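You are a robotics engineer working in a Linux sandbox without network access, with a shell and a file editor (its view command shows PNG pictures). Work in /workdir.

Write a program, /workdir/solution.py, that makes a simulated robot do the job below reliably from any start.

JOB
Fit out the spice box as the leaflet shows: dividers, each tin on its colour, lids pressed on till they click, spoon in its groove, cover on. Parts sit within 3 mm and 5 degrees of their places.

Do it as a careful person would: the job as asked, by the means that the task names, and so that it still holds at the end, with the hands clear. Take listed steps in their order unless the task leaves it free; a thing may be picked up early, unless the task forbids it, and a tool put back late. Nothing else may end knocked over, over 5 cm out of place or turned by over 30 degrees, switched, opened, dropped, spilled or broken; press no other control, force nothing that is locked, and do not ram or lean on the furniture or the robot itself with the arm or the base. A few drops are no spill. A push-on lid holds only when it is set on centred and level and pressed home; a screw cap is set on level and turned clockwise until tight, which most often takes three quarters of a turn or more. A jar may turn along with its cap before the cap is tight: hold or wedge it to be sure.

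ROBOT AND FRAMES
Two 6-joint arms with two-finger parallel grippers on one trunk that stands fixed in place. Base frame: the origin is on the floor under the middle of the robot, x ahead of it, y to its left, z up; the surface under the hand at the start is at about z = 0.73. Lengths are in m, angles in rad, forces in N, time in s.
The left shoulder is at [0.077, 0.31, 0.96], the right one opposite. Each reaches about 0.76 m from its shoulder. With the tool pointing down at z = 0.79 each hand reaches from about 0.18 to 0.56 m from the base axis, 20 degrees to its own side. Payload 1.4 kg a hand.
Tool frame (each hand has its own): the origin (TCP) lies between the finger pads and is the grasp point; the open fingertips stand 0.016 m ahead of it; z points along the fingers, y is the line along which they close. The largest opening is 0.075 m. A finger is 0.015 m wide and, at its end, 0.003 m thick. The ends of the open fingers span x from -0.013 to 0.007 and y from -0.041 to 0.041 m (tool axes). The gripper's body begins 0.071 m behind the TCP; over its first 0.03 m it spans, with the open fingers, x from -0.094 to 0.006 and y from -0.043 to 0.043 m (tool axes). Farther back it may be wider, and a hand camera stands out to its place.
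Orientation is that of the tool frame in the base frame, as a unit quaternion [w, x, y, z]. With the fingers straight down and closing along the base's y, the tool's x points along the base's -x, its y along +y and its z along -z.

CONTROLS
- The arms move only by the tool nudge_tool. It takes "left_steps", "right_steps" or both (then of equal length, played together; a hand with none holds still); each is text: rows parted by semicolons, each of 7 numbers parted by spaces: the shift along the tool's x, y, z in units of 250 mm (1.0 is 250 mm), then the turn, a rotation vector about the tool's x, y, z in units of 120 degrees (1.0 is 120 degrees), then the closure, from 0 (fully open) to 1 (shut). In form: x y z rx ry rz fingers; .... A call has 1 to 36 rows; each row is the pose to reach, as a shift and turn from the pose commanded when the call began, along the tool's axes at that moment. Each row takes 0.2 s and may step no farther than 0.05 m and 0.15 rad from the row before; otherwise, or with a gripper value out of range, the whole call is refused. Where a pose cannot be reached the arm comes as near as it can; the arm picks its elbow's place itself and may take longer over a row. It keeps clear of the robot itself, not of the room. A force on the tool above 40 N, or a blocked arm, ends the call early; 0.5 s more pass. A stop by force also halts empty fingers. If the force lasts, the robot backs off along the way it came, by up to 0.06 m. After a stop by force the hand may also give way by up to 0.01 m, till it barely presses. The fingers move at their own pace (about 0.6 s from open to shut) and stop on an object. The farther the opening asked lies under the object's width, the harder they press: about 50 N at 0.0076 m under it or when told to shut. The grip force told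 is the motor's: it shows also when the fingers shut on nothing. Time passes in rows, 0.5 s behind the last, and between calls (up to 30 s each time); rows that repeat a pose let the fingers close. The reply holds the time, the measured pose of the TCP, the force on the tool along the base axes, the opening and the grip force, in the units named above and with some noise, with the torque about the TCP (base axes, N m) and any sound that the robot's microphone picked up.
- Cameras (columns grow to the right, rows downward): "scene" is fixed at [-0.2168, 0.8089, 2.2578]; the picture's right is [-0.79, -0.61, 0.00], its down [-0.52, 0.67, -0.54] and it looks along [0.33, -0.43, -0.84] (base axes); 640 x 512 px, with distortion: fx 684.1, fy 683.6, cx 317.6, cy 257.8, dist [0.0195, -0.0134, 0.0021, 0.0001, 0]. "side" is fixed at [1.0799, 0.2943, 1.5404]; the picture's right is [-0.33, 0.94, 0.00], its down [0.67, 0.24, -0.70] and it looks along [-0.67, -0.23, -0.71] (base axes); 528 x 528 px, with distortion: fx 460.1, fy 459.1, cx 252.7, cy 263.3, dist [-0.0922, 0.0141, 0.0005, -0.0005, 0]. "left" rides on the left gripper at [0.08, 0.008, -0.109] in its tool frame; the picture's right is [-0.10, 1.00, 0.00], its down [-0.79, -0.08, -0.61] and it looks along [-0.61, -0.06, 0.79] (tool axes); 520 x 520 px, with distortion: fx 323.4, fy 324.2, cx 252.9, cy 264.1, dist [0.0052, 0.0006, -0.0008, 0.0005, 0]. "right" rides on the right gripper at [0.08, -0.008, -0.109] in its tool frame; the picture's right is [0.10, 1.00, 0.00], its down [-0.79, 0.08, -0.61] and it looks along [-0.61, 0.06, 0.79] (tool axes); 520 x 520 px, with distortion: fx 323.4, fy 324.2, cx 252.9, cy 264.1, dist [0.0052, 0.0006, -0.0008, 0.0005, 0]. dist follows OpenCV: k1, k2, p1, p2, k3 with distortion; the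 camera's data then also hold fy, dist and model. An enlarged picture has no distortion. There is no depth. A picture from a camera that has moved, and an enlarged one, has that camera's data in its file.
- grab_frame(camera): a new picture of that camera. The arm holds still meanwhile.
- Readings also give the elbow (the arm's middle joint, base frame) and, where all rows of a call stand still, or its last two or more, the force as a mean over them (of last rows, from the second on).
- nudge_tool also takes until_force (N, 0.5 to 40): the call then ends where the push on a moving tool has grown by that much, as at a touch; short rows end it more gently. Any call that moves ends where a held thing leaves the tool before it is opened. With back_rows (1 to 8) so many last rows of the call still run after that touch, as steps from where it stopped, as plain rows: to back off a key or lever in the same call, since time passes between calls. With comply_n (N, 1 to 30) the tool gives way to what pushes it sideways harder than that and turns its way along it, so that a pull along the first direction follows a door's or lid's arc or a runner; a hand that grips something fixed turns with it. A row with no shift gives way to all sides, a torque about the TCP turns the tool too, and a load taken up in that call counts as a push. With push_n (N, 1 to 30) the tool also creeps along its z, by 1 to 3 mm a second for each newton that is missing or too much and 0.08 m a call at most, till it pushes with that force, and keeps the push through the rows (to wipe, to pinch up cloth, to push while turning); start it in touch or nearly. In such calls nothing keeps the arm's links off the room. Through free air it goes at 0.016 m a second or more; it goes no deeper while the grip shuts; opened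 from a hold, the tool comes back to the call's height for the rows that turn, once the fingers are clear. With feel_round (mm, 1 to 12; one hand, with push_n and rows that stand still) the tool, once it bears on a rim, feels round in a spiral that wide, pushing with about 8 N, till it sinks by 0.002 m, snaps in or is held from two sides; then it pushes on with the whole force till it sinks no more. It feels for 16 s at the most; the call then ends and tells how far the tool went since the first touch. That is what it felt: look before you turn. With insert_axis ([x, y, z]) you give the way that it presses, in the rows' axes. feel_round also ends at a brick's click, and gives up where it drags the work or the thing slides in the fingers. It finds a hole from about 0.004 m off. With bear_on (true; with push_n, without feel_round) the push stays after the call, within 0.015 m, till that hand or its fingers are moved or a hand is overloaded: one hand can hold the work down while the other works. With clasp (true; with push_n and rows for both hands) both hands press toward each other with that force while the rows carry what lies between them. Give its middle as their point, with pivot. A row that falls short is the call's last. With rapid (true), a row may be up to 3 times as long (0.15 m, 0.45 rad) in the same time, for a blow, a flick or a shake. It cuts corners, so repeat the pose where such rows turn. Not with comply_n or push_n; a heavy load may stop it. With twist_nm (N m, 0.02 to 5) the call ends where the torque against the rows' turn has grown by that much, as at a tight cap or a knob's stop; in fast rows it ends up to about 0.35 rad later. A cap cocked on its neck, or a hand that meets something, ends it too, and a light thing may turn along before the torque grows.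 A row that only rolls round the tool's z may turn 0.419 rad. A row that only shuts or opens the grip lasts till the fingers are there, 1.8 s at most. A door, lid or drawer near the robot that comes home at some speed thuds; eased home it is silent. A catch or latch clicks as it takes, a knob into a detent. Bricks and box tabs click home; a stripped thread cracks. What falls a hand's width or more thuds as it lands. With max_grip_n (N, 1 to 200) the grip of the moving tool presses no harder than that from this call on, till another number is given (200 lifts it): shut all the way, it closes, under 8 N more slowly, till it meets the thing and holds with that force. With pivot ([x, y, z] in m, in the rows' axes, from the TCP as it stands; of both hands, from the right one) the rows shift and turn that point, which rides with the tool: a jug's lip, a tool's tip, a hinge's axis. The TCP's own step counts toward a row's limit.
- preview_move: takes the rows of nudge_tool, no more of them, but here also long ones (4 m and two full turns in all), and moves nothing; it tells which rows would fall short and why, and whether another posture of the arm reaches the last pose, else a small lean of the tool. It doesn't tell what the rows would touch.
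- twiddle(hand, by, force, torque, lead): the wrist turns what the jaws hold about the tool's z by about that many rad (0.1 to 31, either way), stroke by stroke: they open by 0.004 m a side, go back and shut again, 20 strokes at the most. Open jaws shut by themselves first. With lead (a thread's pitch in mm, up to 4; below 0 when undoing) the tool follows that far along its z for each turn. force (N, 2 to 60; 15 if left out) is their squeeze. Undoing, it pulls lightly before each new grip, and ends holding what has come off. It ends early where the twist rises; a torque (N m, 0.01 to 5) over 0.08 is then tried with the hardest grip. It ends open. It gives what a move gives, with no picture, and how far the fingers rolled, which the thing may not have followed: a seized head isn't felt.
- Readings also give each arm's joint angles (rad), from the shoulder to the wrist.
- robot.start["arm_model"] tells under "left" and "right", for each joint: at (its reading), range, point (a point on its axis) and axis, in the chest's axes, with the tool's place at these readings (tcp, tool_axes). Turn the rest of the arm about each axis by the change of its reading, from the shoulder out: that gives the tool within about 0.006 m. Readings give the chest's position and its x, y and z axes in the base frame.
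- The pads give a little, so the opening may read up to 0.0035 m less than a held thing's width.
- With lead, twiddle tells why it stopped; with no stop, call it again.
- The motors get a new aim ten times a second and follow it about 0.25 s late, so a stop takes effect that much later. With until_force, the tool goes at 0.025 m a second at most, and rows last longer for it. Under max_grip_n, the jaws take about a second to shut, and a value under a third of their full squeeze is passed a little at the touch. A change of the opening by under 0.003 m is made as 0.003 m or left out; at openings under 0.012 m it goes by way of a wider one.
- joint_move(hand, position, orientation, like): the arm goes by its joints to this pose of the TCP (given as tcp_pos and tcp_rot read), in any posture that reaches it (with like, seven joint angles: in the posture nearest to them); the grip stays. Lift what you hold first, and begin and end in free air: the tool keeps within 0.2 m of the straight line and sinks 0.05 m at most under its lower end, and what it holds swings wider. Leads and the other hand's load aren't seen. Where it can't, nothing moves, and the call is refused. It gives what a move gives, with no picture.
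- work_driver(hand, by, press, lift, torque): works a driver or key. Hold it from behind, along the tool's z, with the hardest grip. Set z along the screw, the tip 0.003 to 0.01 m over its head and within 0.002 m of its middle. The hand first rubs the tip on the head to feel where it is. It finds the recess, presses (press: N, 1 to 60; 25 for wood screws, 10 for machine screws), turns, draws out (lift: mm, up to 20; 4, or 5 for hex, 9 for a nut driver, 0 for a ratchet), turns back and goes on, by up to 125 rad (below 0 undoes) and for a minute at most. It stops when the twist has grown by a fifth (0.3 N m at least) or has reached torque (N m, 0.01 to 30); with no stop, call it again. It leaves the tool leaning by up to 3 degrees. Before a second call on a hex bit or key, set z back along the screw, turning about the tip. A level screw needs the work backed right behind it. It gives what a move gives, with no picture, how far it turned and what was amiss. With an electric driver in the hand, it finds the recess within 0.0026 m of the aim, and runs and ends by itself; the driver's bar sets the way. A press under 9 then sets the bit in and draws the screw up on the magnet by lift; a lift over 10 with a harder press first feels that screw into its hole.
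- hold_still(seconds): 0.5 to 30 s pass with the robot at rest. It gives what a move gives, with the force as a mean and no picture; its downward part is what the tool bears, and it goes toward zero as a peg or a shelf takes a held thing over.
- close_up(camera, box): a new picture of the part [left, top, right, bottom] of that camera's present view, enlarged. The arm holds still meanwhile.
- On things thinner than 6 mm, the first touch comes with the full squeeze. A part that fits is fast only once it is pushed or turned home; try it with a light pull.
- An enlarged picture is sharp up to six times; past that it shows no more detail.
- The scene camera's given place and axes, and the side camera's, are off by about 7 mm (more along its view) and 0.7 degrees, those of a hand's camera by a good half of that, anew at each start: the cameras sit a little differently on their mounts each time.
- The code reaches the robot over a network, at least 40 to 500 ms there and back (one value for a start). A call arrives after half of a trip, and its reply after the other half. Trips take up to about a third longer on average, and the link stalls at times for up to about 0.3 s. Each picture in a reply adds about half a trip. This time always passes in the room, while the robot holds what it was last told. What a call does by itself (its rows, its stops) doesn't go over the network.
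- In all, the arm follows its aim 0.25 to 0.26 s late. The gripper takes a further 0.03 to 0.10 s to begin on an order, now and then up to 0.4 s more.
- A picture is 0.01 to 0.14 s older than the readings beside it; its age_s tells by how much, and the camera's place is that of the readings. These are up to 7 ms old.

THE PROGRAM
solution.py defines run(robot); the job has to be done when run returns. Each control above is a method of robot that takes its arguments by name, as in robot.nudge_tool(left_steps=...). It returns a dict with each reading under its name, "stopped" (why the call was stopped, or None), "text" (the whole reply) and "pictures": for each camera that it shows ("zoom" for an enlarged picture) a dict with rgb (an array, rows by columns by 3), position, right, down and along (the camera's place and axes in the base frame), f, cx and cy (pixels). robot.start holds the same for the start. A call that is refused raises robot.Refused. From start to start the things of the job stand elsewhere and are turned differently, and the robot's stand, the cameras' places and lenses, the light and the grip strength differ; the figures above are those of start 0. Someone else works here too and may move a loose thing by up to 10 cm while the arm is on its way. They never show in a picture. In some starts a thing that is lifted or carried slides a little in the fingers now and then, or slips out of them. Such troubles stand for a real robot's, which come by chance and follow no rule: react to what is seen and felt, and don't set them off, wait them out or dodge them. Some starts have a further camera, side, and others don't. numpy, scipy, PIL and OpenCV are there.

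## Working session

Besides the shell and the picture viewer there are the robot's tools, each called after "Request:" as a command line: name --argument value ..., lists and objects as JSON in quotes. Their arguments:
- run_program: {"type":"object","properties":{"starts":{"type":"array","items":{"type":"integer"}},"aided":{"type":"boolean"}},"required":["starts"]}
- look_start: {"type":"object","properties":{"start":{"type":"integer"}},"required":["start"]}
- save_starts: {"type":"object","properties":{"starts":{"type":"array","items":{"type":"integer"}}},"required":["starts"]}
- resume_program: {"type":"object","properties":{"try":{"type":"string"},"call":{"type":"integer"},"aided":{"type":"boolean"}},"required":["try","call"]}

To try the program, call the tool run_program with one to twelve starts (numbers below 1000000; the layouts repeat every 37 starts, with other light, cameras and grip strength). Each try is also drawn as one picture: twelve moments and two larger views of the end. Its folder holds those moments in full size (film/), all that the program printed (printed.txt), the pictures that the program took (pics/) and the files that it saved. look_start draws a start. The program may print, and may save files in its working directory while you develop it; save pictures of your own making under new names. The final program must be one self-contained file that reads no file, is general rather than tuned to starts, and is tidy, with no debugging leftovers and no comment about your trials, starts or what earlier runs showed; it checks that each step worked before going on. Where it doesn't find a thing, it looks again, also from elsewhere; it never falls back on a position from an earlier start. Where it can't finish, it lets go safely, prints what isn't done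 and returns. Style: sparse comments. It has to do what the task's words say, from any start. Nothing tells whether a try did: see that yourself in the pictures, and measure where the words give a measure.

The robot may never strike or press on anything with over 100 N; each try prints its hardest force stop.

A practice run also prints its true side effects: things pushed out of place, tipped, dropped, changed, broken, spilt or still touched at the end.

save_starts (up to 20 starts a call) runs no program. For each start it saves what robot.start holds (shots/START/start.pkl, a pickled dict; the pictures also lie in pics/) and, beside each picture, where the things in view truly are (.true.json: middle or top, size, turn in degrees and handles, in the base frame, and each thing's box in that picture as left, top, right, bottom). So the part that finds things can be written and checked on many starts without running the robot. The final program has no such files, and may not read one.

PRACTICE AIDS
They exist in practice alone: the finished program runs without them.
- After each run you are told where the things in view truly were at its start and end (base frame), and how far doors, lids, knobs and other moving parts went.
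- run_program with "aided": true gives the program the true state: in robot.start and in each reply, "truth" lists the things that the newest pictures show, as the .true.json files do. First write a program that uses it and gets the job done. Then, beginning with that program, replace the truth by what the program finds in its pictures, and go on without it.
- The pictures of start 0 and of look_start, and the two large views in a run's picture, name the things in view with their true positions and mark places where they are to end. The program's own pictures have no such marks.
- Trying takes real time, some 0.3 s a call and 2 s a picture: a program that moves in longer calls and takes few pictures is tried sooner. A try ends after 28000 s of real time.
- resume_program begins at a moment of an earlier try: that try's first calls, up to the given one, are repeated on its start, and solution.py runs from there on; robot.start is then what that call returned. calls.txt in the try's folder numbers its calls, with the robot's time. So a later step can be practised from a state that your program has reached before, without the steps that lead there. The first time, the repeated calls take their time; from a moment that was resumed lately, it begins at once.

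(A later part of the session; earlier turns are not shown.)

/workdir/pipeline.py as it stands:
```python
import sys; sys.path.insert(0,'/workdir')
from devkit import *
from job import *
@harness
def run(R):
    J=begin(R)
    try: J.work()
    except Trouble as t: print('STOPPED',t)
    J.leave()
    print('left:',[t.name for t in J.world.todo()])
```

```bash
cd /workdir && cat src/things.py src/grasps.py
```

```text
from hunt import *  #dev

RESTING = [0.02, 0.02, 0.002, 0.004, 0.004, 0.3]
FALLEN = [0.01, 0.01, 0.01, 0.15, 0.15, 0.15]


def turns(count, period=2 * np.pi):
    return np.arange(count) * period / count


# For each kind of thing that is not round: the turns at which to seek its pattern, and the poses that look alike in it.
SWEEPS = {"box": (turns(60), [np.eye(4)]),
          "rack": (turns(24, np.pi), [flat(0, y, 0, yaw) for y in (0, 0.034, -0.034) for yaw in turns(2)]),
          "spoon": (turns(90), [flat(0, 0, 0, yaw) for yaw in turns(2)]),
          "cover": (turns(24, np.pi), [flat(0, 0, 0, yaw) for yaw in turns(2, np.pi)])}
INSET = {"box": 0.02, "rack": 0.02, "cover": 0.02, "spoon": 0.0025}


class Thing:
    """Something on the table, with its pose T while that is known, and its seat in the box if it has one.

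    It is astray while it lies tipped or on top of something.
    """

    def __init__(self, kind, shape, pattern=None, radius=0.024, symmetry=24, seat=None, name=None, skin=None):
        self.kind, self.name, self.shape, self.pattern, self.skin = kind, name or kind, shape, pattern, skin
        self.radius, self.symmetry, self.seat = radius, turns(symmetry), seat
        self.T = self.last = self.home = self.tin = None
        self.done = self.fast = self.astray = False
        self.tries, self.faults, self.riders = 0, 0, {}

    def put(self, T):
        self.T = T
        for rider, seat in self.riders.items():
            rider.put(None if T is None else T @ seat)

    def stand(self, T):
        """T without the tilt that the thing would not keep in a grip."""
        keeps = self.astray and self.kind != "spoon" and (self.kind != "divider" or T[2, 2] < 0.97)
        return T if keeps else upright(T, self.kind == "spoon" or self.astray)

    def carry(self, rider, T):
        self.riders[rider] = inv(self.T) @ T
        rider.put(T)

    def load(self):
        """This thing and all that it carries."""
        return [self] + [t for rider in self.riders for t in rider.load()]

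    def turned_round(self, T):
        """The pose with the ends of a tin swapped, and its label where it was."""
        return T @ frame([0, 0, 0.0385], rot([np.pi, 0, 0]))

    def outline(self, T):
        """The shape to fit at the pose T."""
        if self.kind == "tin" and T[2, 2] < 0.9:
            return tin_shape(self.colour, True)
        if self.kind == "lid" and T[2, 2] < 0:
            return lid_shape(True)

        def parts(thing, T):
            return [(thing.shape, T)] + [p for rider, seat in thing.riders.items() for p in parts(rider, T @ seat)]
        return Group(parts(self, np.eye(4)))


class World:
    """The things, where they stand, and the room that they leave."""

    def __init__(self):
        self.box = Thing("box", box_shape(), FRAME_PATTERN, 0.1, 1)
        self.rack = Thing("rack", rack_shape(), RACK_PATTERN, 0.055, 1)
        self.leaflet = Thing("leaflet", leaflet_shape(), LEAFLET_PATTERN, 0.2, 1)
        self.dividers = [Thing("divider", divider_shape(0.09, (-0.03, 0.03)), None, 0.09, 2, flat(0, 0), "long divider",
                               divider_skin(0.09))]
        self.dividers += [Thing("divider", divider_shape(0.06), None, 0.06, 2, flat(x, 0, 0, np.pi / 2), "short divider",
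                                divider_skin(0.06)) for x in (0.03, -0.03)]
        self.tins = [Thing("tin", tin_shape(colour), tin_pattern(colour), seat=flat(*at), name=f"{colour} tin",
                           skin=tin_skin(colour))
                     for colour, at in SPOTS.items()]
        for tin, colour in zip(self.tins, SPOTS):
            tin.colour = colour
        self.lids = [Thing("lid", lid_shape(), LID_PATTERN, skin=LID_SKIN) for _ in SPOTS]
        self.spoon = Thing("spoon", spoon_shape(), SPOON_PATTERN, 0.054, 1, flat(0, -0.079, 0.02), skin=SPOON_SKIN)
        self.cover = Thing("cover", cover_shape(), COVER_PATTERN, 0.13, 2, flat(0, -0.0182, 0.02), skin=COVER_SKIN)
        self.rack.riders = {d: flat(0, y, 0.006) for d, y in zip(self.dividers, (0.034, 0, -0.034))}
        self.parts = [*self.dividers, *self.tins, *self.lids, self.spoon, self.cover]
        self.things = [self.box, self.leaflet, self.rack, *self.parts]
        self.edge, self.mishaps = AREA[2], []

    def todo(self):
        return [t for t in self.parts if not t.done]

    def filled(self):
        """The world as it will be with the lidded tins in the box."""
        later = copy.copy(self)
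        later.things = [self.box, self.leaflet, self.cover, *map(copy.copy, self.tins)]
        for tin in later.things[3:]:
            tin.T = self.box.T @ tin.seat @ flat(0, 0, 0.016)
        return later

    def take(self, thing):
        for t in self.things:
            t.riders.pop(thing, None)
        thing.put(None)
        thing.astray = False

    def lose(self, thing):
        if thing.T is not None:
            thing.last = thing.T
        self.take(thing)

    def stow(self, thing, T):
        """Note that a thing stands at T in the box; a lid that is fast has taken its tin along."""
        if thing.fast:
            self.box.carry(thing.tin, T @ flat(0, 0, -NECK))
        (thing.tin or self.box).carry(thing, T)

    def offset(self, thing):
        return inv(self.box.T @ thing.seat) @ thing.T

    def placed(self, thing):
        """Whether a thing stands near enough to its seat; the slots centre a divider that is down in them."""
        X = self.offset(thing)
        turned = len(thing.symmetry) < 3 and abs(wrap(yaw_of(X), 2 * np.pi / len(thing.symmetry))) > 0.065
        near = 0.004 if thing.kind == "divider" else min(0.0019 + 0.0001 * thing.tries, 0.0025)
        return not turned and np.hypot(*X[:2, 3]) < near

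    def misgiving(self, T):
        """What speaks against a pose of the tool that is like one at which something went wrong."""
        cost = 0.0
        for bad in self.mishaps:
            X = inv(bad) @ T
            tips = (np.sum(X[:3, 3] ** 2) + 0.02 ** 2 * (1 - X[1, 1] ** 2)) / 0.013 ** 2
            cost += 0.5 * np.exp(-tips) * (1 + np.exp(-(3 - np.trace(X[:3, :3])) / 0.2 ** 2))
        return cost

    def others(self, *these):
        return [t for t in self.things if t.T is not None and t not in these]

    def scene(self, *without):
        return [(t.shape, t.T) for t in self.others(self.leaflet, *without)]

    def around(self, thing, T):
        """Shapes and poses of what may hide a thing at T."""
        return [(t.shape, t.T) for t in self.others(self.leaflet, thing.tin, *thing.load())
                if np.linalg.norm(t.T[:2, 3] - T[:2, 3]) < t.radius + thing.radius + 0.1]

    def distance(self, P, things):
        gap = np.full(len(P), 1.0)
        for t in things:
            near = np.linalg.norm(P[:, :2] - t.T[:2, 3], axis=1) < 1.5 * t.radius + 0.09
            if near.any():
                gap[near] = np.minimum(gap[near], t.shape.distance(apply(inv(t.T), P[near])))
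        return gap

    def clearance(self, P, room, *ignored):
        """The least gap between points, less the room that each wants, and anything around."""
        fixed = np.minimum(P[:, 1] - self.edge + 0.01, P[:, 2] - TABLE + 0.006)
        return float(np.min(np.minimum(fixed, self.distance(P, self.others(*ignored))) - room))

    def headroom(self, T):
        """The gap between a hand at T, with what it may hold, and the leaflet or the wall."""
        P = apply(T, np.vstack([hand_points(0.075)[0][::3], lattice((-0.025,) * 3, (0.025, 0.025, 0.04), 0.03)]))
        leaflet = [] if self.leaflet.T is None else [self.leaflet]
        return float(min(self.distance(P, leaflet).min(), P[:, 1].min() - self.edge))

    def best_views(self, thing, T, views, count):
        def worth(view):
            P = apply(T, thing.shape.rows[::4, 0])
            seen = view.clear(view.project(P)) & (apply(inv(view.T), P)[:, 2] > 0.03)
            return seen.mean() ** 2 * unit(view.T[:3, 3] - T[:3, 3])[2] / np.linalg.norm(view.T[:3, 3] - T[:3, 3])
        return [v for v in sorted(views, key=worth, reverse=True)[:count] if worth(v) > 0.05]

    def fit(self, thing, T, view, within=0.012, turn=0.08):
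        """Fit a thing that stands on the table to one view."""
        sigma = np.array(FALLEN if thing.astray else RESTING)
        if len(thing.symmetry) > 2:
            sigma[5], turn = 0.001, 0
        if thing is self.spoon and within > 0.015:
            sigma[2:5] = 0.005, 0.1, 0.15
        search = [within, within, within / 2 * thing.astray, 0, 0, turn]
        return Fit([view], thing.outline(T), T, sigma, self.around(thing, T), search)

    def locate(self, thing, plan):
        """Find a thing in the plan's views; returns how sure that is, or 0 where it is not found."""
        solid = self.others(thing, self.spoon, *self.dividers)

        def taken(xy):
            P = np.column_stack([xy, np.full(len(xy), TABLE + 0.005)])
            return (self.distance(P, solid) < INSET.get(thing.kind, 0.012)) | (xy[:, 1] < self.edge - 0.01)

        yaws, doubts = SWEEPS.get(thing.kind, ([0.0], [np.eye(4)]))
        sure, places = 0.0, plan.seek(thing.pattern, yaws, 9, taken=taken)
        for k, (score, x, y, yaw) in enumerate(places):
            if score < max(0.42, 0.75 * places[0][0]) or k > 2 and sure > 0.4:
                break
            for doubt in doubts:
                T = flat(x, y, TABLE + FLOOR * (thing is self.box), yaw) @ doubt
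                fits = [self.fit(thing, T, view, 0.018, 0.12) for view in self.best_views(thing, T, plan.views, 2)]
                fits = [f for f in fits if f.count > 12 and self.distance(f.T[None, :3, 3] + 0.005 * UP, solid) > 0]
                if fits and score * np.mean([f.support for f in fits]) > sure:
                    sure, best = score * np.mean([f.support for f in fits]), max(fits, key=lambda f: f.support * f.count ** 0.5)
        thing.sure = sure  #dev
        if sure < 0.2:
            return 0.0
        again = self.fit(thing, thing.stand(best.T), best.traces[0].view, 0.018, 0.04)
        thing.put(thing.stand(max(best, again, key=lambda f: f.support).T))
        return sure

    def straighten(self, views, centre):
        """Set views right by the large things, and then by the one that stands nearest to this point."""
        marks = [t for t in (self.box, self.rack, self.cover) if t.T is not None]
        near = min(marks, key=lambda t: np.linalg.norm(t.T[:2, 3] - centre[:2]) + (t is self.cover))
        whole = Group([(t.outline(t.T), inv(near.T) @ t.T) for t in marks])
        for view, (shape, within) in itertools.product(views, ((whole, 0.022), (near.outline(near.T), 0.008))):
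            fit = Fit([view], shape, near.T, [0.01, 0.01, 0.005, 0.01, 0.01, 0.02], (), [within, within, 0, 0, 0, 0.04])
            self.tried0 = getattr(self, "tried0", "") + " %.2f/%d" % (fit.support, fit.count)  #dev
            if fit.count > 150 and fit.support > 0.4:
                view.T = near.T @ inv(fit.T) @ view.T

    def guesses(self, thing, views, centre):
        """Poses near this point in which a thing may have come to rest, each with a score."""
        others, found = self.others(thing, thing.fast and thing.tin), [] if thing.T is None else [(0.7, thing.T)]
        if thing.last is not None and thing.last[2, 3] < TABLE + 0.06:
            found += [(0.7, thing.last), (0.7, flat(*thing.last[:2, 3], TABLE + FLOOR, yaw_of(thing.last)))]
        if thing.kind == "divider":
            alike = [apply(t.T, t.shape.rows[:, 0]) for t in others if t.kind == "divider"]
            return found + PlankHunt(thing.skin, views, alike).along_edges(thing.radius, centre)
        places = lattice(np.r_[centre[:2] - 0.15, TABLE + 0.005], np.r_[centre[:2] + 0.15, TABLE + 0.135], 0.008)
        alike = [apply(t.T, t.shape.rows[:, 0]) for t in others if t.kind in ("tin", "lid")]
        if thing.kind == "tin":
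            found.append((0.7, self.box.T @ thing.seat))
            alike.append(apply(self.box.T @ thing.seat, np.insert(disc(0.023, 0.004), 2, 0, 1)))
        places = places[self.distance(places, others) > 0.001]
        if thing.kind == "lid" and not thing.fast:
            low = places[places[:, 2] < TABLE + 0.08]
            found += [(score, T @ OVERTURNED) for score, T in Hunt(HOLLOW_SKIN, views, alike).seek(low, 4)]
        hunted = Hunt(thing.skin, views, alike).seek(places)
        return found + (self.cover_guesses([T for _, T in hunted], views) if thing is self.cover else hunted)

    def cover_guesses(self, poses, views):
        """The likeliest poses of the cover that have its knob where one of these has it."""
        knob, fits = frame(COVER_SKIN.heart), []
        stages = ([0, 0, 0, 0.3, 0.3, 0.3], (0.008, 0.006)), ([0.008, 0.008, 0.015, 0, 0, 0], (0.005, 0.003, 0.002))
        for T, view, yaw in itertools.product(poses, views, turns(6, np.pi)):
            T = flat(*apply(T, COVER_SKIN.heart), yaw) @ inv(knob)
            for search, reach in stages:
                fit = Fit([view], self.cover.shape, T, [0.02] * 3 + [0.3] * 3, (), search, reach, about=knob)
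                T = fit.T
            fits.append(fit)
        return [(0.8, fit.T) for fit in sorted(fits, key=lambda f: -f.count * f.support)[:3]]

    def hunt(self, thing, views, centre):
        """Find a thing that may have fallen near this point; returns how sure that is, or 0 where it is not found."""
        others, thing.astray = self.others(thing, thing.fast and thing.tin), True
        if thing.kind == "divider":
            self.straighten(views, centre)
        sigma = np.r_[FALLEN[:5], FALLEN[5] if len(thing.symmetry) < 3 else 0.001]

        def tried(score, T):
            scene, shape = self.around(thing, T), thing.outline(T)
            for search in ([0.004, 0.004, 0.006, 0.1, 0.1, 0], [0.002, 0.002, 0.002, 0.05, 0.05, 0]):
                T = Fit(views, shape, T, sigma, scene, search, (0.004, 0.003, 0.002)).T
            fits = [Fit([view], shape, T, sigma / 5, scene) for view in views]
            P = apply(T, thing.shape.rows[:, 0])
            gaps = np.minimum(self.distance(P, others), P[:, 2] - TABLE)
            rests = P[:, 2].min() > TABLE - 0.009 and gaps.min() < 0.016 and self.distance(P.mean(0)[None], others) > -0.004
            worth = score * sum(f.count for f in fits) / (sum(f.sought for f in fits) + 20) * bool(rests)
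            self.tried.append((score, worth, gaps.min(), T, fits))  #dev
            return worth, score, T

        found = [tried(*guess) for guess in self.guesses(thing, views, centre)]
        sure, score, T = max(found, key=lambda f: f[0], default=(0, 0, None))
        if sure and thing.kind == "tin" and T[2, 2] < 0.5:
            sure, score, T = max((sure, score, T), tried(score, thing.turned_round(T)), key=lambda f: f[0])
        if sure < {"tin": 0.22, "divider": 0.46}.get(thing.kind, 0.4):
            thing.astray = False
            return 0.0
        thing.astray = T[2, 2] < np.cos(0.08) or T[2, 3] > TABLE + 0.006 or thing.kind == "divider"
        thing.put(T if thing.astray else flat(*T[:2, 3], TABLE, yaw_of(T)))
        return sure

    def review(self, thing, views):
        """Place anew what a thing may have struck as it fell."""
        for t in self.others(thing, self.box, self.leaflet, *self.box.load(), *self.dividers):
            if np.linalg.norm(t.T[:2, 3] - thing.T[:2, 3]) < 0.1 + t.radius + thing.radius:
                fits = [self.fit(t, t.T, view, 0.018) for view in self.best_views(t, t.T, views, 2)]
                fit = max(fits, key=lambda f: f.count, default=None)
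                if fit and fit.count > 30 and fit.support > 0.55:
                    t.put(t.stand(fit.T))

    def find_room(self, views):
        """Find the leaflet, and the table's right edge, just behind which stands the wall."""
        plan = Plan(views, (*AREA[:1], 0.95, -0.7, 0.6), 0.008, 0.25)
        _, x, y, yaw = plan.seek(LEAFLET_PATTERN, np.linspace(-0.6, 0.6, 31))[0]
        self.leaflet.put(flat(x, y, TABLE, yaw))
        rows = (plan.xy[:, 0, 0] > 0.3) & (plan.xy[:, 0, 0] < 0.7)
        wood = np.percentile(plan.layer("table", 0.0)[rows], 70, axis=0) > 0.5
        self.edge = plan.xy[0, np.argmax(wood), 1]
from arm import *  #dev
from things import *  #dev
from plan0 import *  #dev

LEANS = np.radians(np.arange(-45, 56, 5))
TIP = np.array([0, 0, 0.0157])


class Grasp:
    """The tool's pose in a thing's frame, with the thing's width there and the opening to come with.

    The thing is set down at the pose `slant` from the one in which it is to come to rest.
    """

    def __init__(self, T, width=0.0, wide=0.0, cost=0.0, slant=np.eye(4)):
        self.T, self.width, self.wide, self.loose, self.cost = T, width, wide, min(width + 0.008, wide), cost
        self.lean, self.slant = np.arccos(-T[2, 2]), slant


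def pinch(x, foot, yaw, lean, width, wide, cost=0.0):
    """A grasp at x along the thing, with the fingertips' lowest corner at the height foot."""
    R = pointing(yaw, lean)
    height = foot + 0.0052 * np.cos(lean) + 0.0055 * abs(np.sin(lean))
    cost += 4 * lean ** 2 + 30 * max(abs(lean) - 0.45, 0) ** 2
    return Grasp(frame([x, 0, height] - R @ [0, 0, 0.0105], R), width, wide, cost)


# Grasps at the very end of the spoon's handle.
RAKES = [pinch(-0.049, 0, 0, lean, 0.006, 0.02, 1.1) for lean in (0.7, 0.8)]


def grasps_for(thing):
    if thing.kind == "divider":
        best = 0.072 - thing.radius
        return [pinch(x, 0.004, 0, lean, 0.005, 0.019, 25 * abs(x - best) + 4 * lean ** 2) for lean in LEANS[5:-4]
                for x in best + np.arange(-0.05, 0.021, 0.01) if abs(x) < 0.7 * thing.radius]
    if thing.kind == "tin":
        return [pinch(0, 0.0305, 0, lean, 0.047, 0.066) for lean in LEANS]
    if thing.kind == "lid":
        return [pinch(0, 0.0112, 0, lean, 0.0143, 0.032) for lean in LEANS]
    if thing.kind == "spoon":
        ways = itertools.product(np.arange(-0.035, 0.02, 0.01), turns(2), LEANS[3:-3])
        return [pinch(x, 0, yaw, lean, 0.006, 0.02, 20 * abs(x - 0.005)) for x, yaw, lean in ways] + RAKES
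    return [pinch(0, 0.0555, yaw, lean, 0.0224, 0.045, 4 * lean ** 2) for yaw in turns(18) for lean in LEANS[6:-4]]


def righting_grasps(thing):
    """Grasps across a tin or a lid that has toppled; let go at a slant on the edge of its foot, it rocks upright."""
    z, r, most = (0.029, 0.0235, 0.55) if thing.kind == "tin" else (0.004, 0.025, 0.85)
    grasps = []
    for side, lean, slant in itertools.product((1, -1), (0.2, 0.5, 0.7, 0.85), (0.5 * most, most)):
        R, edge = pointing(0, side * (lean + slant)), flat(side * r, 0)
        grasps.append(Grasp(frame([0, 0, z] - R @ [0, 0, 0.0115], R), 2 * r, 2 * r + 0.014, slant + lean ** 2,
                            edge @ frame(R=rot([0, side * slant, 0])) @ inv(edge)))
    return grasps


def strokes(arm, thing):
    """Ways to draw a thing nearer: the first pose of what draws it, its shifts from there, and the cost.

    The shut fingers draw the box from behind its near wall.
    The spoon rakes a lid in by its knob, which it holds in the hollow between bowl and handle.
    """
    out = np.r_[unit(thing.T[:2, 3] - arm.chain.base), 0]
    bearing, found = np.arctan2(out[1], out[0]), []
    if thing.kind == "box":
        inner = -thing.T[:2, :2].T @ out[:2]
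        point = apply(thing.T, np.r_[inner * np.min([0.073, 0.043] / np.abs(inner)), 0.014])
        for lean, length in itertools.product((0.2, 0.3, 0.4), (0.05, 0.035)):
            R = pointing(bearing, lean)
            found.append((frame(point - R @ TIP, R), np.outer([0, 0.25, 0.5, 0.75, 1], -length * out), lean - 40 * length))
        return found
    ways = (1, -1), (0, 0.15, -0.15, 0.35, -0.35, 0.55, -0.55), (0, 0.07), (0.11, 0.085, 0.06)
    for side, skew, pitch, length, (along, slope) in itertools.product(*ways, ((0.013, 0.75), (0.018, 0.57), (0.024, 0.36))):
        knob = flat(*thing.T[:3, 3] + UP * 0.011, bearing + skew)
        way = length * np.array([-np.sin(slope), side * np.cos(slope), 0])
        legs = np.vstack([np.zeros(3), np.outer([0, 0.2, 0.5, 0.75, 1], way) + [0, side * 0.014, 0]]) @ knob[:3, :3].T
        S = knob @ frame(R=rot([0, -pitch, 0])) @ flat(-along, -side * 0.018)
        found.append((S, legs, 30 * arm.span(frame(legs[-1]) @ thing.T) + 200 * along + 2 * pitch - 21))
    return found


def stroke_effort(world, arm, thing, T, legs):
    """What speaks against a stroke of the hand from T, and against the thing's way before it."""
    (P, room), others = hand_points(0.0), world.others(thing, world.spoon)
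    outline = apply(thing.T, thing.shape.rows[::3, 0]) * [1, 1, 0] + UP * (TABLE + 0.002)
    cost = strain(arm, T, 0.1) + strain(arm, frame(legs[-1]) @ T, 0.1) + world.misgiving(T)
    for way in (legs[-1], legs[-3], np.zeros(3)) if np.isfinite(cost) else ():
        gap = world.clearance(apply(frame(way) @ T, P), room, thing, world.spoon)
        free = min(world.distance(outline + way, others).min(), (outline + way)[:, 1].min() - world.edge - 0.01)
        if gap < 0.002 or way.any() and free < 0.002:
            return np.inf
        cost += 50 * (max(0.008 - gap, 0) + max(0.008 - free, 0))
    return cost


def best_stroke(world, arm, thing, hold):
    """The cost, the tool's first pose and the shifts of the best stroke; hold is the tool's pose in what draws."""
    best = np.inf, None, None
    for S, legs, cost in sorted(strokes(arm, thing), key=lambda stroke: stroke[2]):
        if cost < best[0]:
            best = min(best, (cost + stroke_effort(world, arm, thing, S @ hold, legs), S @ hold, legs), key=lambda b: b[0])
    return best


def lookouts(world, arm, point):
    """Two poses from which an arm sees this point of the table from different sides."""
    bearing, found = np.arctan2(*(point[:2] - arm.chain.base)[::-1]), []
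    for yaw, lean, roll in itertools.product((0, 0.5, -0.5, 1, -1), np.arange(-0.45, 0.8, 0.15), (0, 0.3, -0.3)):
        T = gazing(arm, point, pointing(bearing + yaw, lean) @ rot([roll, 0, 0]), 0.32)
        eye = apply(T, arm.mount[:3, 3])
        if T[2, 3] > TABLE + 0.14 and min(T[0, 3], eye[0]) > 0.21 and world.headroom(T) > 0.03:
            found.append((strain(arm, T, 0) + 10 * np.sum((eye - point)[:2] ** 2) + 0.1 * yaw ** 2, eye, T))
    pairs = list(itertools.combinations([f for f in found if f[0] < 1.5], 2))
    pair = min(pairs, key=lambda p: p[0][0] + p[1][0] + 8 * max(0.2 - np.linalg.norm(p[0][1] - p[1][1]), 0), default=())
    return [T for _, _, T in pair]


def blindness(world, arm, trip, eye):
    """What speaks against watching a divider from this eye: one should see its side, past the hand that holds it."""
    T, seat = watch_pose(arm, eye, trip.box.T[:3, 3]), raised(trip.box.T @ trip.seat, 0.02)
    tool, half = seat @ trip.grasp.T, trip.thing.radius
    apart = hand_shape().distance(apply(inv(tool) @ T, hand_points(OPEN)[0])).min()
    if apart < 0.075 or world.headroom(T) < 0.03 or not arm.reaches(T, 0.05):
        return np.inf
    top = apply(inv(trip.grasp.T), np.linspace([-half, 0, 0.026], [half, 0, 0.026], 25))
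    hidden = hand_shape().hides(apply(inv(tool), eye), top, 0.005).mean()
    side = abs(unit(eye[:2] - seat[:2, 3]) @ seat[:2, 1])
    trip.why = getattr(trip, "why", "") + " %.0f/%.1f" % (25 * (1 - hidden), side)  #dev
    return 2 * max(hidden - 0.65, 0) + 0.5 * max(0.4 - side, 0)


def strain(arm, T, care):
    """What speaks against the posture that holds the tool at T; infinite where it is out of reach."""
    idle = PARK["right" if arm.name == "left" else "left"]
    if np.linalg.norm(apply(T, [[0, 0, 0], [0.08, 0, -0.11], [0, 0, -0.2]])[:, :2] - idle[:2], axis=1).min() < 0.2:
        return np.inf
    slack = arm.slack(T)
    if slack > 0.05:
        slack = min(slack, arm.slack(raised(T, 0.03)) + 0.02)
    if slack < 0.05:
        return np.inf
    q = arm.posture(T)
    bend = 2 * np.arccos(min(np.cos(arm.chain.bend(q) / 2) + 0.012, 0.997))
    return 30 * max(0.2 - slack, 0) ** 2 + 0.05 * q[5] ** 2 + care * (1 / np.sin(min(bend, np.pi / 2)) - 1) ** 2


def efforts(world, arm, thing, grasps, T, placing, before=None):
    """For each grasp of a thing at T: the least cost, and the pose in which the hand then has the thing.

    Grasps that failed `before` are passed over. Near the robot, a flat thing may be rolled a little in taking it.
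    """
    rolls = (0, -0.08, 0.08, -0.16, 0.16) if thing.kind in ("divider", "spoon") and T[0, 3] < 0.3 and not placing else (0,)
    stances = [thing.stand(T) @ frame(R=rot(UP * yaw) @ rot([roll, 0, 0])) for yaw in thing.symmetry for roll in rolls]
    found = [(np.inf, None)] * len(grasps)
    for k, grasp in enumerate(grasps):
        if before and before[k][1] is None:
            continue
        P, room = hand_points(grasp.loose if placing else grasp.wide)
        best = found[k]
        poses = [S @ grasp.slant if placing else S for S in stances]
        askew = [0, 20, 0] if placing or not thing.astray else [1.5, 20, 0]
        costs = [askew @ (S @ grasp.T)[2, :3] ** 2 + strain(arm, S @ grasp.T, 2.0 if placing else 0.4) for S in poses]
        for cost, S in sorted(zip(costs, poses), key=lambda s: s[0]):
            if cost >= best[0]:
                break
            gap, berth = world.clearance(apply(S @ grasp.T, P), room, thing), arm.berth(S @ grasp.T, P)
            if gap > 0.001 and berth > (0.006 if placing else -0.005):
                cost += 150 * max(0.005 - gap, 0) + 120 * max(0.018 - berth, 0) + world.misgiving(S @ grasp.T)
                cost += 30 * arm.blinded(S @ grasp.T)
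                best = min(best, (cost, S), key=lambda b: b[0])
        found[k] = best
    return found


class Trip:
    """The cheapest way for one arm to bring a thing from one pose to another, given the efforts at both."""

    def __init__(self, arm, thing, grasps, picks, places, care=1.0):
        costs = [care * g.cost + a[0] + b[0] for g, a, b in zip(grasps, picks, places)]
        k = int(np.argmin(costs))
        self.arm, self.thing, self.cost, self.grasp = arm, thing, costs[k], grasps[k]
        self.source, self.target = picks[k][1], places[k][1]
        self.final, self.inside, self.errand, self.faults = False, False, None, 0

    def goal(self, height=0.0, offset=np.eye(4)):
        """The tool's pose that holds the thing so high over its seat."""
        return raised(self.box.T @ self.seat @ offset @ inv(self.held), height)
```

```bash
cd /workdir && sed -n 283,590p src/job.py
```

```text
    def sight(self, trip, within, views=()):
        """Place anew the thing that the hand is about to take; returns the tool's pose for the grasp."""
        world, thing = self.world, trip.thing
        view, turn = trip.arm.look(), inv(thing.stand(thing.T)) @ trip.source
        if thing in world.rack.riders and within > 0.01:
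            fit = world.fit(world.rack, world.rack.T, view, 0.02)
            note(" rack %.2f/%d" % (fit.support, fit.count), mm(untwist(inv(world.rack.T) @ fit.T)))  #dev
            if fit.support < 0.5:
                raise Missing(world.rack)
            world.rack.put(fit.T)
        if thing.kind == "divider" and not (thing.astray and within > 0.01):
            fit = Fit([view], thing.shape, thing.T, [0.002, 0.001, 0.0005, 0.003, 0.002, 0.005],
                      world.around(thing, thing.T), [0.003, 0.002, 0, 0, 0, 0], (0.002, 0.001))
        elif views:
            fit = world.fit(thing, thing.T, view, 0.018)
            note(" one %.2f/%d" % (fit.support, fit.count), mm(untwist(inv(thing.T) @ fit.T)))  #dev
            fit = Fit([view, *views], thing.shape, thing.stand(fit.T), [0.01, 0.01, 0.01, 0.2, 0.2, 0.1],
                      world.around(thing, thing.T), [0.01, 0, 0.013, 0, 0.27, 0])
        else:
            fit = world.fit(thing, thing.T, view, within)
        note(" seen %.2f/%d" % (fit.support, fit.count), mm(untwist(inv(thing.T) @ fit.T)), "z %.1f" % ((fit.T[2, 3] - TABLE) * 1e3), "c", self.link.robot.count())  #dev
        snap(self, [fit])  #dev
        if fit.support > (0.3 if thing.kind == "divider" else 0.4):
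            thing.put(fit.T)
        elif within > 0.01 or fit.sought > 25:
            raise Missing(world.rack if thing in world.rack.riders else thing)
        trip.source = thing.stand(thing.T) @ turn
        return trip.source @ trip.grasp.T

    def side_views(self, arm, T):
        """Pictures from both sides of the tool's pose T, which tell how high a thing lies."""
        views = []
        for side in (0.05, -0.05):
            P = raised(T @ flat(0, side), 0.03)
            points, room = hand_points(0.02)
            if arm.reaches(P) and self.world.clearance(apply(P, points), room) > 0.01:
                self.travel(arm, P) if not views else arm.move(P, 0.02, 3)
                views.append(arm.look())
        return views

    def opening(self, trip, T):
        """The opening that leaves the fingers the most room, both to the thing and to what stands around."""
        def room(opening):
            P, margin = hand_points(round(opening, 4))
            outside = self.world.clearance(apply(T, P), margin, trip.thing) + 0.0015
            return min(outside, (opening - trip.grasp.width) / 2) + 0.05 * opening
        return max(np.linspace(trip.grasp.wide, trip.grasp.loose, 4), key=room)

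    def reach(self, trip):
        """Bring the fingers down to the thing after a look from above; returns the pose that they aim at."""
        arm, T, mate = trip.arm, trip.source @ trip.grasp.T, self.other(trip.arm)
        if min(np.linalg.norm(mate.pose()[:2, 3] - P[:2, 3]) for P in (T, trip.target)) < 0.27 or mate.pose()[2, 3] < 0.96:
            self.park(mate)
        height = max(0.03, TABLE + 0.075 - T[2, 3])
        arm.closure, arm.skew = 1 - self.opening(trip, T) / OPEN, np.eye(4)
        over = arm.nearest(raised(T, height))
        unsure = trip.thing.kind == "spoon" or trip.thing.kind == "divider" and trip.thing.astray
        views = self.side_views(arm, over) if unsure and not trip.inside else []
        arm.move(over, 0.02, 3) if views else self.travel(arm, over)
        T = self.sight(trip, 0.012, views)
        arm.descend(raised(T, 0.002 if trip.thing.kind == "spoon" else -0.002), height - 0.006)
        return T

    def approach(self, trip):
        """Bring the fingers exactly to their place at the thing; returns that pose and by how much they miss it."""
        arm, spoon = trip.arm, trip.thing.kind == "spoon"
        self.reach(trip)
        T = self.sight(trip, 0.004)
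        note(" down", "%.1f" % ((arm.pose() - T)[2, 3] * 1e3), arm.reading("wrist_force"))  #dev
        push = arm.reading("wrist_force")[2] - FRICTION
        if push > 2:
            high = apply(arm.pose(), TIP)[2] > max(apply(T, TIP)[2] + 0.003 + 0.002 * spoon, TABLE + 0.008)
            if high and push > (5.5 if spoon else 12):
                raise Trouble(f"a finger stands on something beside the {trip.thing.name}")
            arm.slide(UP * (0.004 + push / 2000), 0.002)
        n = self.link.robot.count()  #dev
        miss = arm.trim(T, [0, 0, 0.01], 0.0013, np.inf if push > 2 or spoon else 0.0015)
        note(" trim", self.link.robot.count() - n, mm(miss))  #dev
        if spoon:
            self.feel_down(trip, T)
            miss[2] = (trip.source @ trip.grasp.T - arm.pose())[2, 3]
        return T, miss

    def feel_down(self, trip, T):
        """Lower the fingertips round the spoon's handle, till they meet what it lies on."""
        arm = trip.arm
        for _ in range(12):
            over = (arm.pose() - T)[2, 3]
            touch = arm.reading("wrist_force")[2] > (9 if over > 0.001 else 5.5)
            note("  feel %.1f" % (over * 1e3), arm.reading("wrist_force"))  #dev
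            if touch or over < (-0.009 if trip.thing.faults else -0.004):
                break
            arm.slide(-UP * 0.0018, 0.002)
        if over < 0.005 and (trip.inside or (apply(T, TIP) - apply(trip.grasp.T, TIP))[2] < TABLE + 0.005):
            trip.source = raised(trip.source, over)

    def draw(self, arm, thing, hold):
        """Draw a thing nearer over the table, with the shut fingers or with what they hold."""
        cost, T, legs = best_stroke(self.world, arm, thing, hold)
        note(" draw", thing.name, arm.name, "cost %.2f" % cost, "r %.3f" % arm.span(thing.T), None if legs is None else legs[-1] * 1e3)  #dev
        if not np.isfinite(cost):
            raise Trouble(f"the {thing.name} cannot be drawn nearer")
        trip = Trip(arm, thing, [Grasp(inv(thing.T) @ T)], [(cost, thing.T)], [(0, frame(legs[-1]) @ thing.T)])
        self.trip = self.trip or trip
        tip = apply(self.reach(trip), TIP)
        def peek(tag):  #dev
            if thing.kind != "lid": return  #dev
            view = arm.look(); fit = self.world.fit(thing, thing.T, view, 0.025)  #dev
            sp = Fit([view], self.world.spoon.shape, arm.pose() @ inv(hold), [1e-5] * 6); snap(self, [sp, fit])  #dev
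            note("  peek", tag, "%.2f" % fit.support, "lid in spoon frame", (hold @ inv(arm.pose()) @ fit.T)[:3, 3] * 1e3, "moved", mm(untwist(inv(T0) @ fit.T)), "c", self.link.robot.count())  #dev
        T0 = thing.T; peek("down")  #dev
        start, lead, way = arm.true(arm.aim), np.zeros(3), unit(legs[-1])
        for k, shift in enumerate([*legs, *[legs[-1]] * 3]):
            arm.move(frame(shift + lead) @ start, 0.003, 0)
            miss = tip + shift - apply(arm.pose(), TIP)
            note("   miss", miss * 1e3, arm.reading("wrist_force"))  #dev
            if k >= len(legs) - 1 and miss @ way < 0.003:
                break
            lead += 0.7 * np.clip(miss, [-0.012, -0.012, -0.004], [0.012, 0.012, 0.004])
        thing.put(frame(legs[-1] * .85) @ thing.T); peek("end"); thing.put(T0)  #dev
        arm.move(frame(-0.005 * way) @ arm.pose(), rest=1)
        arm.move(raised(arm.pose(), 0.05), 0.008)
        thing.put(frame(legs[-1] - 0.008 * way) @ thing.T)
        self.world.lose(thing)

    def draw_box(self):
        """Draw the box a little nearer if it stands at the end of the arms' reach."""
        world, box = self.world, self.world.box
        places = [self.efforts(d, box.T @ d.seat, True) for d in world.dividers]
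        if max(self.cheapest(d, p, p).cost for d, p in zip(world.dividers, places)) > 4:
            self.draw(self.nearest_arm(box.T[:3, 3]), box, np.eye(4))

    def rake(self, trip):
        """Rake a lid that lies out of reach nearer with the spoon, and put the spoon down again."""
        lid, trip.errand, trip.faults = trip.errand, None, 3
        lid.faults = 0
        fits = np.isfinite(best_stroke(self.world, trip.arm, lid, inv(trip.held))[0])
        self.draw(trip.arm, lid, inv(trip.held) if fits else trip.grasp.T)
        self.shed(trip)

    def pick(self, trip):
        world, arm, thing, grasp = self.world, trip.arm, trip.thing, trip.grasp
        T, miss = self.approach(trip)
        if np.hypot(*miss[:2]) > 0.005 or miss[2] < -0.008:
            raise Trouble(f"the fingers do not get to the {thing.name}")
        trip.held = inv(arm.pose()) @ trip.source
        trip.held[1, 3] = 0
        arm.grip(0)
        note(" grip", arm.reading("opening"), arm.reading("grip_force"))  #dev
        if abs(arm.reading("opening") + 0.001 - grasp.width) > 0.0035:
            arm.grip(self.opening(trip, T))
            raise Missing(world.rack if thing in world.rack.riders else thing)
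        thing.home = trip.source if thing.home is None else thing.home
        world.take(thing)
        arm.holding = max(grasp.width - 0.005, 0.0015)
        if not trip.inside:
            arm.slide(UP * 0.02, 0.005)

    def let_go(self, trip):
        arm, T = trip.arm, trip.arm.pose()
        trip.thing.put(T @ trip.held)
        arm.holding = 0
        arm.grip(self.opening(trip, T))
        arm.slide(UP * max(0.035, TABLE + 0.095 - T[2, 3]), 0.006)
        arm.sync()

    def put_down(self, trip):
        arm, thing = trip.arm, trip.thing
        goal, arm.skew = trip.target @ inv(trip.held), np.eye(4)
        try:
            self.travel(arm, arm.nearest(raised(goal, 0.055)))
            arm.descend(raised(goal, -0.004), 0.03)
        except Trouble:
            self.world.mishaps += [goal] * 3
            raise
        self.let_go(trip)
        thing.put(flat(*thing.T[:2, 3], TABLE, yaw_of(thing.T)))

    def shed(self, trip):
        """Put the held thing down on the table, where it was taken if there is no better spot."""
        spots = self.spots(trip.thing) + [trip.thing.home] * (trip.thing is self.world.cover)
        ways = [efforts(self.world, trip.arm, trip.thing, [trip.grasp], spot, True)[0] for spot in spots]
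        trip.target = min(ways + [(9, trip.source)], key=lambda way: way[0])[1]
        self.put_down(trip)

    # Watching the work in the box

    def overview(self, trip):
        """A picture of the box from the hand that watches."""
        arm = trip.arm
        view = self.other(arm).zoom(apply(self.world.box.T, lattice((-0.105, -0.11, -0.01), (0.105, 0.075, 0.06), 0.1)))
        for part in gripper_parts(arm.reading("opening")):
            view.block(apply(arm.pose(), part), 0.005)
        return view

    def see_box(self, trip, view, sigma, search):
        """The box's pose according to this view."""
        world, box = self.world, self.world.box
        fixed = {divider: divider.seat for divider in world.dividers if divider.done}
        if trip.thing is world.cover:
            fixed.update({t: inv(box.T) @ t.T for t in world.tins + world.lids})
        scene = world.scene(box, *fixed)
        if trip.arm.holding:
            scene.append((trip.thing.shape, trip.arm.pose() @ trip.held))
        shape = Group([(box.shape, np.eye(4))] + [(thing.shape, T) for thing, T in fixed.items()])
        fit = Fit([view], shape, box.T, sigma, scene, search)
        self.said += " %.2f/%d " % (fit.support, fit.count) + mm(untwist(inv(box.T) @ fit.T))  #dev
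        self.debug.append(fit)  #dev
        if fit.support < 0.3:
            note(self.said); snap(self, self.debug)  #dev
            raise Missing(box)
        return fit.T

    def align(self, view, seen, lasting):
        """Set a view right in which the box was seen at this pose."""
        shift = self.world.box.T @ inv(seen)
        view.T, view.tool = shift @ view.T, shift @ view.tool
        if lasting:
            view.arm.skew = shift @ view.arm.skew

    def views(self, trip, anew=False):
        """A picture from the working hand and one from the other, each set right by the box.

        At first the working hand tells where the box stands; after that the still one tells how it moves.
        """
        self.said, self.debug = "", []  #dev
        box, own, far = self.world.box, trip.arm.look(), self.overview(trip)
        first, second = (own, far) if anew else (far, own)
        seen = self.see_box(trip, first, *(ELSEWHERE if anew else NUDGED))
        box.put(upright(frame(np.r_[seen[:2, 3], box.T[2, 3]], seen[:3, :3])))
        self.align(first, seen, anew)
        self.align(second, self.see_box(trip, second, *(ASKEW if anew else STEADY)), True)
        trip.views = own, far
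        return own, far

    def see_cover(self, trip):
        """The cover's pose from its seat; the box, which it hides, is taken to stand still."""
        arm, cover, view = trip.arm, trip.thing, self.overview(trip)
        guesses = [arm.pose() @ trip.held] if arm.holding else [cover.T, self.world.box.T @ trip.seat]
        searches = [0.012, 0.012, 0, 0, 0, 0.03], [0.004, 0.004, 0.005, 0.05, 0.05, 0]
        fit = max((Fit([view], cover.shape, T, [0.01] * 3 + [0.03] * 3, search=search)
                   for T in guesses for search in searches), key=lambda f: f.count)
        X = inv(self.world.box.T @ trip.seat) @ fit.T
        snap(self, [fit])  #dev
        note("  obs", mm(untwist(X)), "| %.2f/%d" % (fit.support, fit.count), mm(untwist(inv(guesses[0]) @ fit.T)), "| F", arm.reading("wrist_force")[2], "c", self.link.robot.count())  #dev
        if fit.support < 0.5:
            raise Missing(cover)
        trip.held, trip.views = inv(arm.pose()) @ fit.T, [view]
        return X

    def observe(self, trip, anew=False):
        """The held thing's pose from its seat."""
        world, thing = self.world, trip.thing
        if thing is world.cover:
            return self.see_cover(trip)
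        views = self.views(trip, anew)
        long, fits = len(thing.symmetry) < 3, []
        sigma, search = ROLLED if thing is world.spoon else LOOSE
        guesses = [(0.7 - 4 * abs(slip), slip, sigma, np.multiply(search, wide))
                   for slip, wide in [(0, 1), (0, 3)] + [(x, 2) for x in (0.012, -0.012, 0.024, -0.024, 0.036, -0.036) if long]]
        if long and not anew:
            guesses = [(1.0, 0, *FIRM[thing.kind])] + (guesses if thing is world.spoon else [(0.9, 0, *SWIVELLED)])
        for worth, slip, sigma, search in guesses:
            tool = inv(trip.held @ flat(slip, 0))
            pinch = flat(*apply(tool, [0, 0, 0.007]), np.arctan2(-tool[0, 1], tool[1, 1]))
            fit = Fit(views, thing.shape, views[0].tool @ inv(tool), sigma, world.scene(), search, FINE, 0.03, pinch)
            fits.append((fit.count * worth, fit))
            if fit.support > (0.65 if long else 0.55):
                break
        fit = max(fits, key=lambda found: found[0])[1]
        if thing is world.spoon:
            fit.T = thing.stand(fit.T)
        trip.held = inv(views[0].tool) @ fit.T
        X = inv(world.box.T @ trip.seat) @ fit.T
        snap(self, self.debug + [fit])  #dev
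        note("  obs", mm(untwist(X)), "| %.2f/%d" % (fit.support, fit.count), mm(untwist(trip.grasp.T @ trip.held)), "|" + self.said, "| F", trip.arm.reading("wrist_force")[2], "c", self.link.robot.count())  #dev
        self.record(trip, "obs", X, fit)  #dev
        return X

    def record(self, trip, tag, X, fit):  #dev
        import pickle  #dev
        pickle.dump((tag, self.link.robot.count(), trip.thing.name, trip.arm.name, trip.seat, X, self.world.box.T, fit.support, [(v.T, v.tool) for v in trip.views], {t.name: (inv(self.world.box.T) @ t.T, t.done) for t in self.world.box.load()[1:]}), open("rec.pkl", "ab"))  #dev

    def refit(self, trip, thing):
        """Place anew a thing that stands level in the box; returns False where it plainly does not stand there."""
        world = self.world
        scene = world.scene(thing, thing.tin)
        if trip.arm.holding:
            scene.append((trip.thing.shape, trip.views[0].tool @ trip.held))
        fit = Fit(trip.views, thing.shape, thing.T, [0.002, 0.002, 0.0001, 0.001, 0.001, 0.001], scene,
                  [0.003, 0.003, 0, 0, 0, 0], FINE, 0.03)
        if fit.count > 40 and fit.support > 0.45:
            world.stow(thing, frame(np.r_[fit.T[:2, 3], thing.T[2, 3]], thing.T[:3, :3]))
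        self.said += " %.2f/%d:%.1f,%.1f" % (fit.support, fit.count, *(world.offset(thing)[:2, 3] * 1000))  #dev
        return fit.support > 0.28 or fit.sought < 100

    def check(self, trip):
        """See where the thing has come to rest, and whether the tins still stand in their places."""
        world, thing = self.world, trip.thing
        if thing is world.cover:
            X = self.see_cover(trip)
            thing.done = seated(X, 0.004) and np.hypot(*X[:2, 3]) < 0.012
            world.stow(thing, world.box.T @ trip.seat @ (np.eye(4) if thing.done else X))
            return
        guess = inv(world.box.T) @ thing.T
        views = self.views(trip)
        fit = Fit(views, thing.shape, world.box.T @ guess,
```

```bash
cd /workdir && cp pipeline.py solution.py && cat tmp/x_div2.py && cat runs/069_start179/printed.txt | tail -20 && tail -40 runs/069_start179/notes.txt
```

```text
import sys; sys.path.insert(0,'/workdir')
from devkit import *
from job import *
def dropping(J,rng,ks=(2,3,4,4,5,5,6,9)):
    """the next travel with a load lets it fall"""
    plain=Job.travel
    def travel(self,arm,T):
        trip=self.trip
        if not arm.holding: return plain(self,arm,T)
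        Job.travel=plain
        def follow(path):
            del arm.follow
            k=min(rng.choice(ks),len(path)-3)
            rows=[arm.order(X) for X in path[:k+1]]; rows+=[rows[-1]]*4
            op=1-(trip.grasp.width+.005)/OPEN
            text='; '.join(' '.join(f'{v:.5f}' for v in [*untwist(inv(arm.aim)@X)/ROW,op if k-2<=i<k+2 else 1]) for i,X in enumerate(rows[:36]))
            try: self.link.call('nudge_tool',**{arm.name+'_steps':text})
            except Trouble: return arm.follow(path)
            arm.aim=rows[:36][-1]; note('DROP',trip.thing.name,k,'c',self.link.robot.count()); arm.grip(0)
        arm.follow=follow
        return plain(self,arm,T)
    Job.travel=travel
@harness
def run(R):
    J=begin(R); W=J.world; rng=np.random.default_rng(int(R.start["left_tcp_pos"][0]*1e4)+7)
    for d in W.dividers:
        dropping(J,rng,(2,3,4,4,5,5,6,8,11,30)); d.tries=0
        while not d.done and d.tries<7:
            d.tries+=1
            try: J.step(d)
            except Trouble as t: note('TROUBLE',t,'c',R.count()); J.recover(t)
        print(d.name,d.done,d.tries)
        if not d.done: break
        checkpoint(J,'d')
    J.leave()
S@41 d0@80 d1@110 d2@142 t3@190 t4@234 t5@294 t6@351 t7@380 t8@464 l9@619 l10@654 l11@710 l12@745 l13@803 STOPPED the lid of the red tin could not be put in its place
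left: ['lid of the red tin', 'spoon', 'cover']
   guess 0.70 0.19 gap 6 [132.1   2.5  -0.3] tilt 4 0.00/0 0.55/11
   guess 0.70 0.00 gap 19 [139.3  10.   11.8] tilt 2 0.00/0 0.71/12
   guess 0.66 0.00 gap 88 [406.2  71.9 139.9] tilt 38 0.33/29 0.00/0
   guess 0.58 0.00 gap 66 [429.6  89.7 120.1] tilt 48 0.21/21 0.00/0
   guess 0.51 0.00 gap 80 [434.5  72.1 124.7] tilt 62 0.16/15 0.00/0
   guess 0.49 0.00 gap 100 [433.   35.2 112.8] tilt 34 0.17/16 0.26/11
   guess 0.48 0.00 gap 80 [434.2  45.7 102.7] tilt 39 0.76/32 0.21/9
   guess 0.48 0.00 gap 98 [453.5  43.9 124.9] tilt 44 0.15/15 0.53/17
 find lid of the red tin 5 12 0.22 0.00 False c 907
   guess 0.70 0.00 gap 8 [140.3   9.3   0.1] tilt 0 0.00/0 0.00/0
   guess 0.70 0.00 gap 9 [133.1   3.1   0.2] tilt 0 0.00/0 0.00/0
   guess 0.70 0.00 gap 18 [133.1   3.1  10. ] tilt 0 0.00/0 0.00/0
   guess 0.60 0.09 gap 10 [ 680.6 -121.5  114. ] tilt 68 0.24/10 0.10/3
   guess 0.60 0.00 gap 91 [ 650.  -200.3  134.3] tilt 16 0.00/0 0.15/14
   guess 0.59 0.00 gap 22 [ 697.4 -134.8  102.8] tilt 66 0.26/11 0.07/3
   guess 0.56 0.00 gap 62 [ 649.1 -174.4  126. ] tilt 7 0.12/10 0.11/10
   guess 0.55 0.11 gap -5 [ 644.  -106.8  122.5] tilt 24 0.29/22 0.00/0
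   guess 0.55 0.00 gap 58 [ 662.1 -170.1  114.7] tilt 13 0.15/14 0.00/0
 find lid of the red tin 6 14 0.22 0.00 False c 911
   guess 0.70 0.00 gap 8 [140.3   9.3   0.1] tilt 0 0.00/0 0.00/0
   guess 0.70 0.00 gap 9 [133.1   3.1   0.2] tilt 0 0.00/0 0.00/0
   guess 0.70 0.00 gap 18 [133.1   3.1  10. ] tilt 0 0.00/0 0.00/0
   guess 0.66 0.00 gap 74 [ 443.4 -420.7   73.6] tilt 18 0.13/13 0.13/5
   guess 0.65 0.00 gap 95 [ 436.3 -416.1   97.4] tilt 23 0.17/13 0.00/0
   guess 0.65 0.00 gap 63 [ 457.  -428.4   65.1] tilt 24 0.12/11 0.19/6
   guess 0.65 0.00 gap 65 [ 453.4 -429.5   71.6] tilt 33 0.14/12 0.17/6
   guess 0.65 0.00 gap 87 [ 440.  -421.7   90.5] tilt 25 0.18/15 0.00/0
   guess 0.64 0.00 gap 72 [ 442.  -423.5   75.3] tilt 25 0.17/14 0.03/1
 find lid of the red tin 7 16 0.22 0.00 False c 915
   guess 0.70 0.00 gap 8 [140.3   9.3   0.1] tilt 0 0.00/0 0.00/0
   guess 0.70 0.00 gap 9 [133.1   3.1   0.2] tilt 0 0.00/0 0.00/0
   guess 0.70 0.00 gap 18 [133.1   3.1  10. ] tilt 0 0.00/0 0.00/0
   guess 0.76 0.00 gap 126 [ 705.  -361.3  122.6] tilt 11 0.10/9 0.00/0
   guess 0.75 0.00 gap 125 [ 725.4 -359.1  134.1] tilt 38 0.09/4 0.00/0
   guess 0.74 0.00 gap 130 [ 706.  -357.1  130. ] tilt 18 0.14/12 0.00/0
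   guess 0.74 0.00 gap 128 [ 703.5 -347.5  137.2] tilt 38 0.11/10 0.00/0
   guess 0.74 0.00 gap 124 [ 727.7 -374.2  120.3] tilt 10 0.13/6 0.00/0
   guess 0.73 0.00 gap 125 [ 718.  -373.6  120.3] tilt 8 0.15/8 0.00/0
 find lid of the red tin 8 18 0.22 0.00 False c 919
TROUBLE the lid of the red tin was not found c 919
```

Request:
resume_program --try "069_start187" --call 362

```text
start 187: the program ran to its end; ended at 1321 s after 366 calls; force stops 0; side effects: none; picture: runs/070_start187/film.png
truly, at the start (base frame, m): spice box middle [0.377, 0.14, 0.749], turned -90.0 degrees; long divider middle [0.359, 0.451, 0.749], turned -67.0 degrees; short divider middle [0.328, 0.438, 0.749], turned -67.0 degrees; short divider middle [0.297, 0.424, 0.749], turned -67.0 degrees; cardamom tin middle [0.573, -0.213, 0.751], turned 155.0 degrees; ginger tin middle [0.181, -0.108, 0.751], turned 129.0 degrees; cinnamon tin middle [0.191, 0.007, 0.751], turned 16.0 degrees; cloves tin middle [0.339, -0.122, 0.751], turned -8.0 degrees; pepper tin middle [0.242, -0.325, 0.751], turned -89.0 degrees; fennel tin middle [0.329, -0.216, 0.751], turned 3.0 degrees; steel spice spoon middle [0.227, 0.284, 0.733], turned 110.0 degrees; spice box cover middle [0.558, 0.491, 0.768], turned 90.0 degrees; tin lid middle [0.352, -0.047, 0.742], turned -109.0 degrees; tin lid middle [0.445, -0.109, 0.742], turned -142.0 degrees; tin lid middle [0.273, -0.037, 0.742], turned -107.0 degrees; tin lid middle [0.491, -0.015, 0.742], turned 30.0 degrees
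truly, at the end (base frame, m): spice box middle [0.377, 0.14, 0.749], turned -90.0 degrees; long divider middle [0.395, 0.14, 0.753], turned 90.0 degrees; short divider middle [0.396, 0.11, 0.753], turned -180.0 degrees; short divider middle [0.395, 0.17, 0.753], turned 180.0 degrees; cardamom tin middle [0.426, 0.2, 0.761], turned -113.0 degrees; cinnamon tin middle [0.425, 0.08, 0.761], turned -90.0 degrees; cloves tin middle [0.365, 0.2, 0.761], turned 19.0 degrees; pepper tin middle [0.366, 0.14, 0.761], turned -90.0 degrees; fennel tin middle [0.364, 0.082, 0.761], turned 34.0 degrees; steel spice spoon middle [0.317, 0.141, 0.763], turned -90.0 degrees; spice box cover middle [0.376, 0.141, 0.798], turned 90.0 degrees; tin lid middle [0.426, 0.2, 0.787], turned -77.0 degrees; tin lid middle [0.425, 0.08, 0.787], turned -127.0 degrees; tin lid middle [0.365, 0.2, 0.787], turned -62.0 degrees; tin lid middle [0.425, 0.14, 0.787], turned 32.0 degrees; tin lid middle [0.366, 0.14, 0.787], turned 163.0 degrees
restored, off by 0.0002
t7@413 t8@440 l12@478 l9@519 l10@552 l11@591 l13@626 l14@657 s15@703 c16@726 left: []
```

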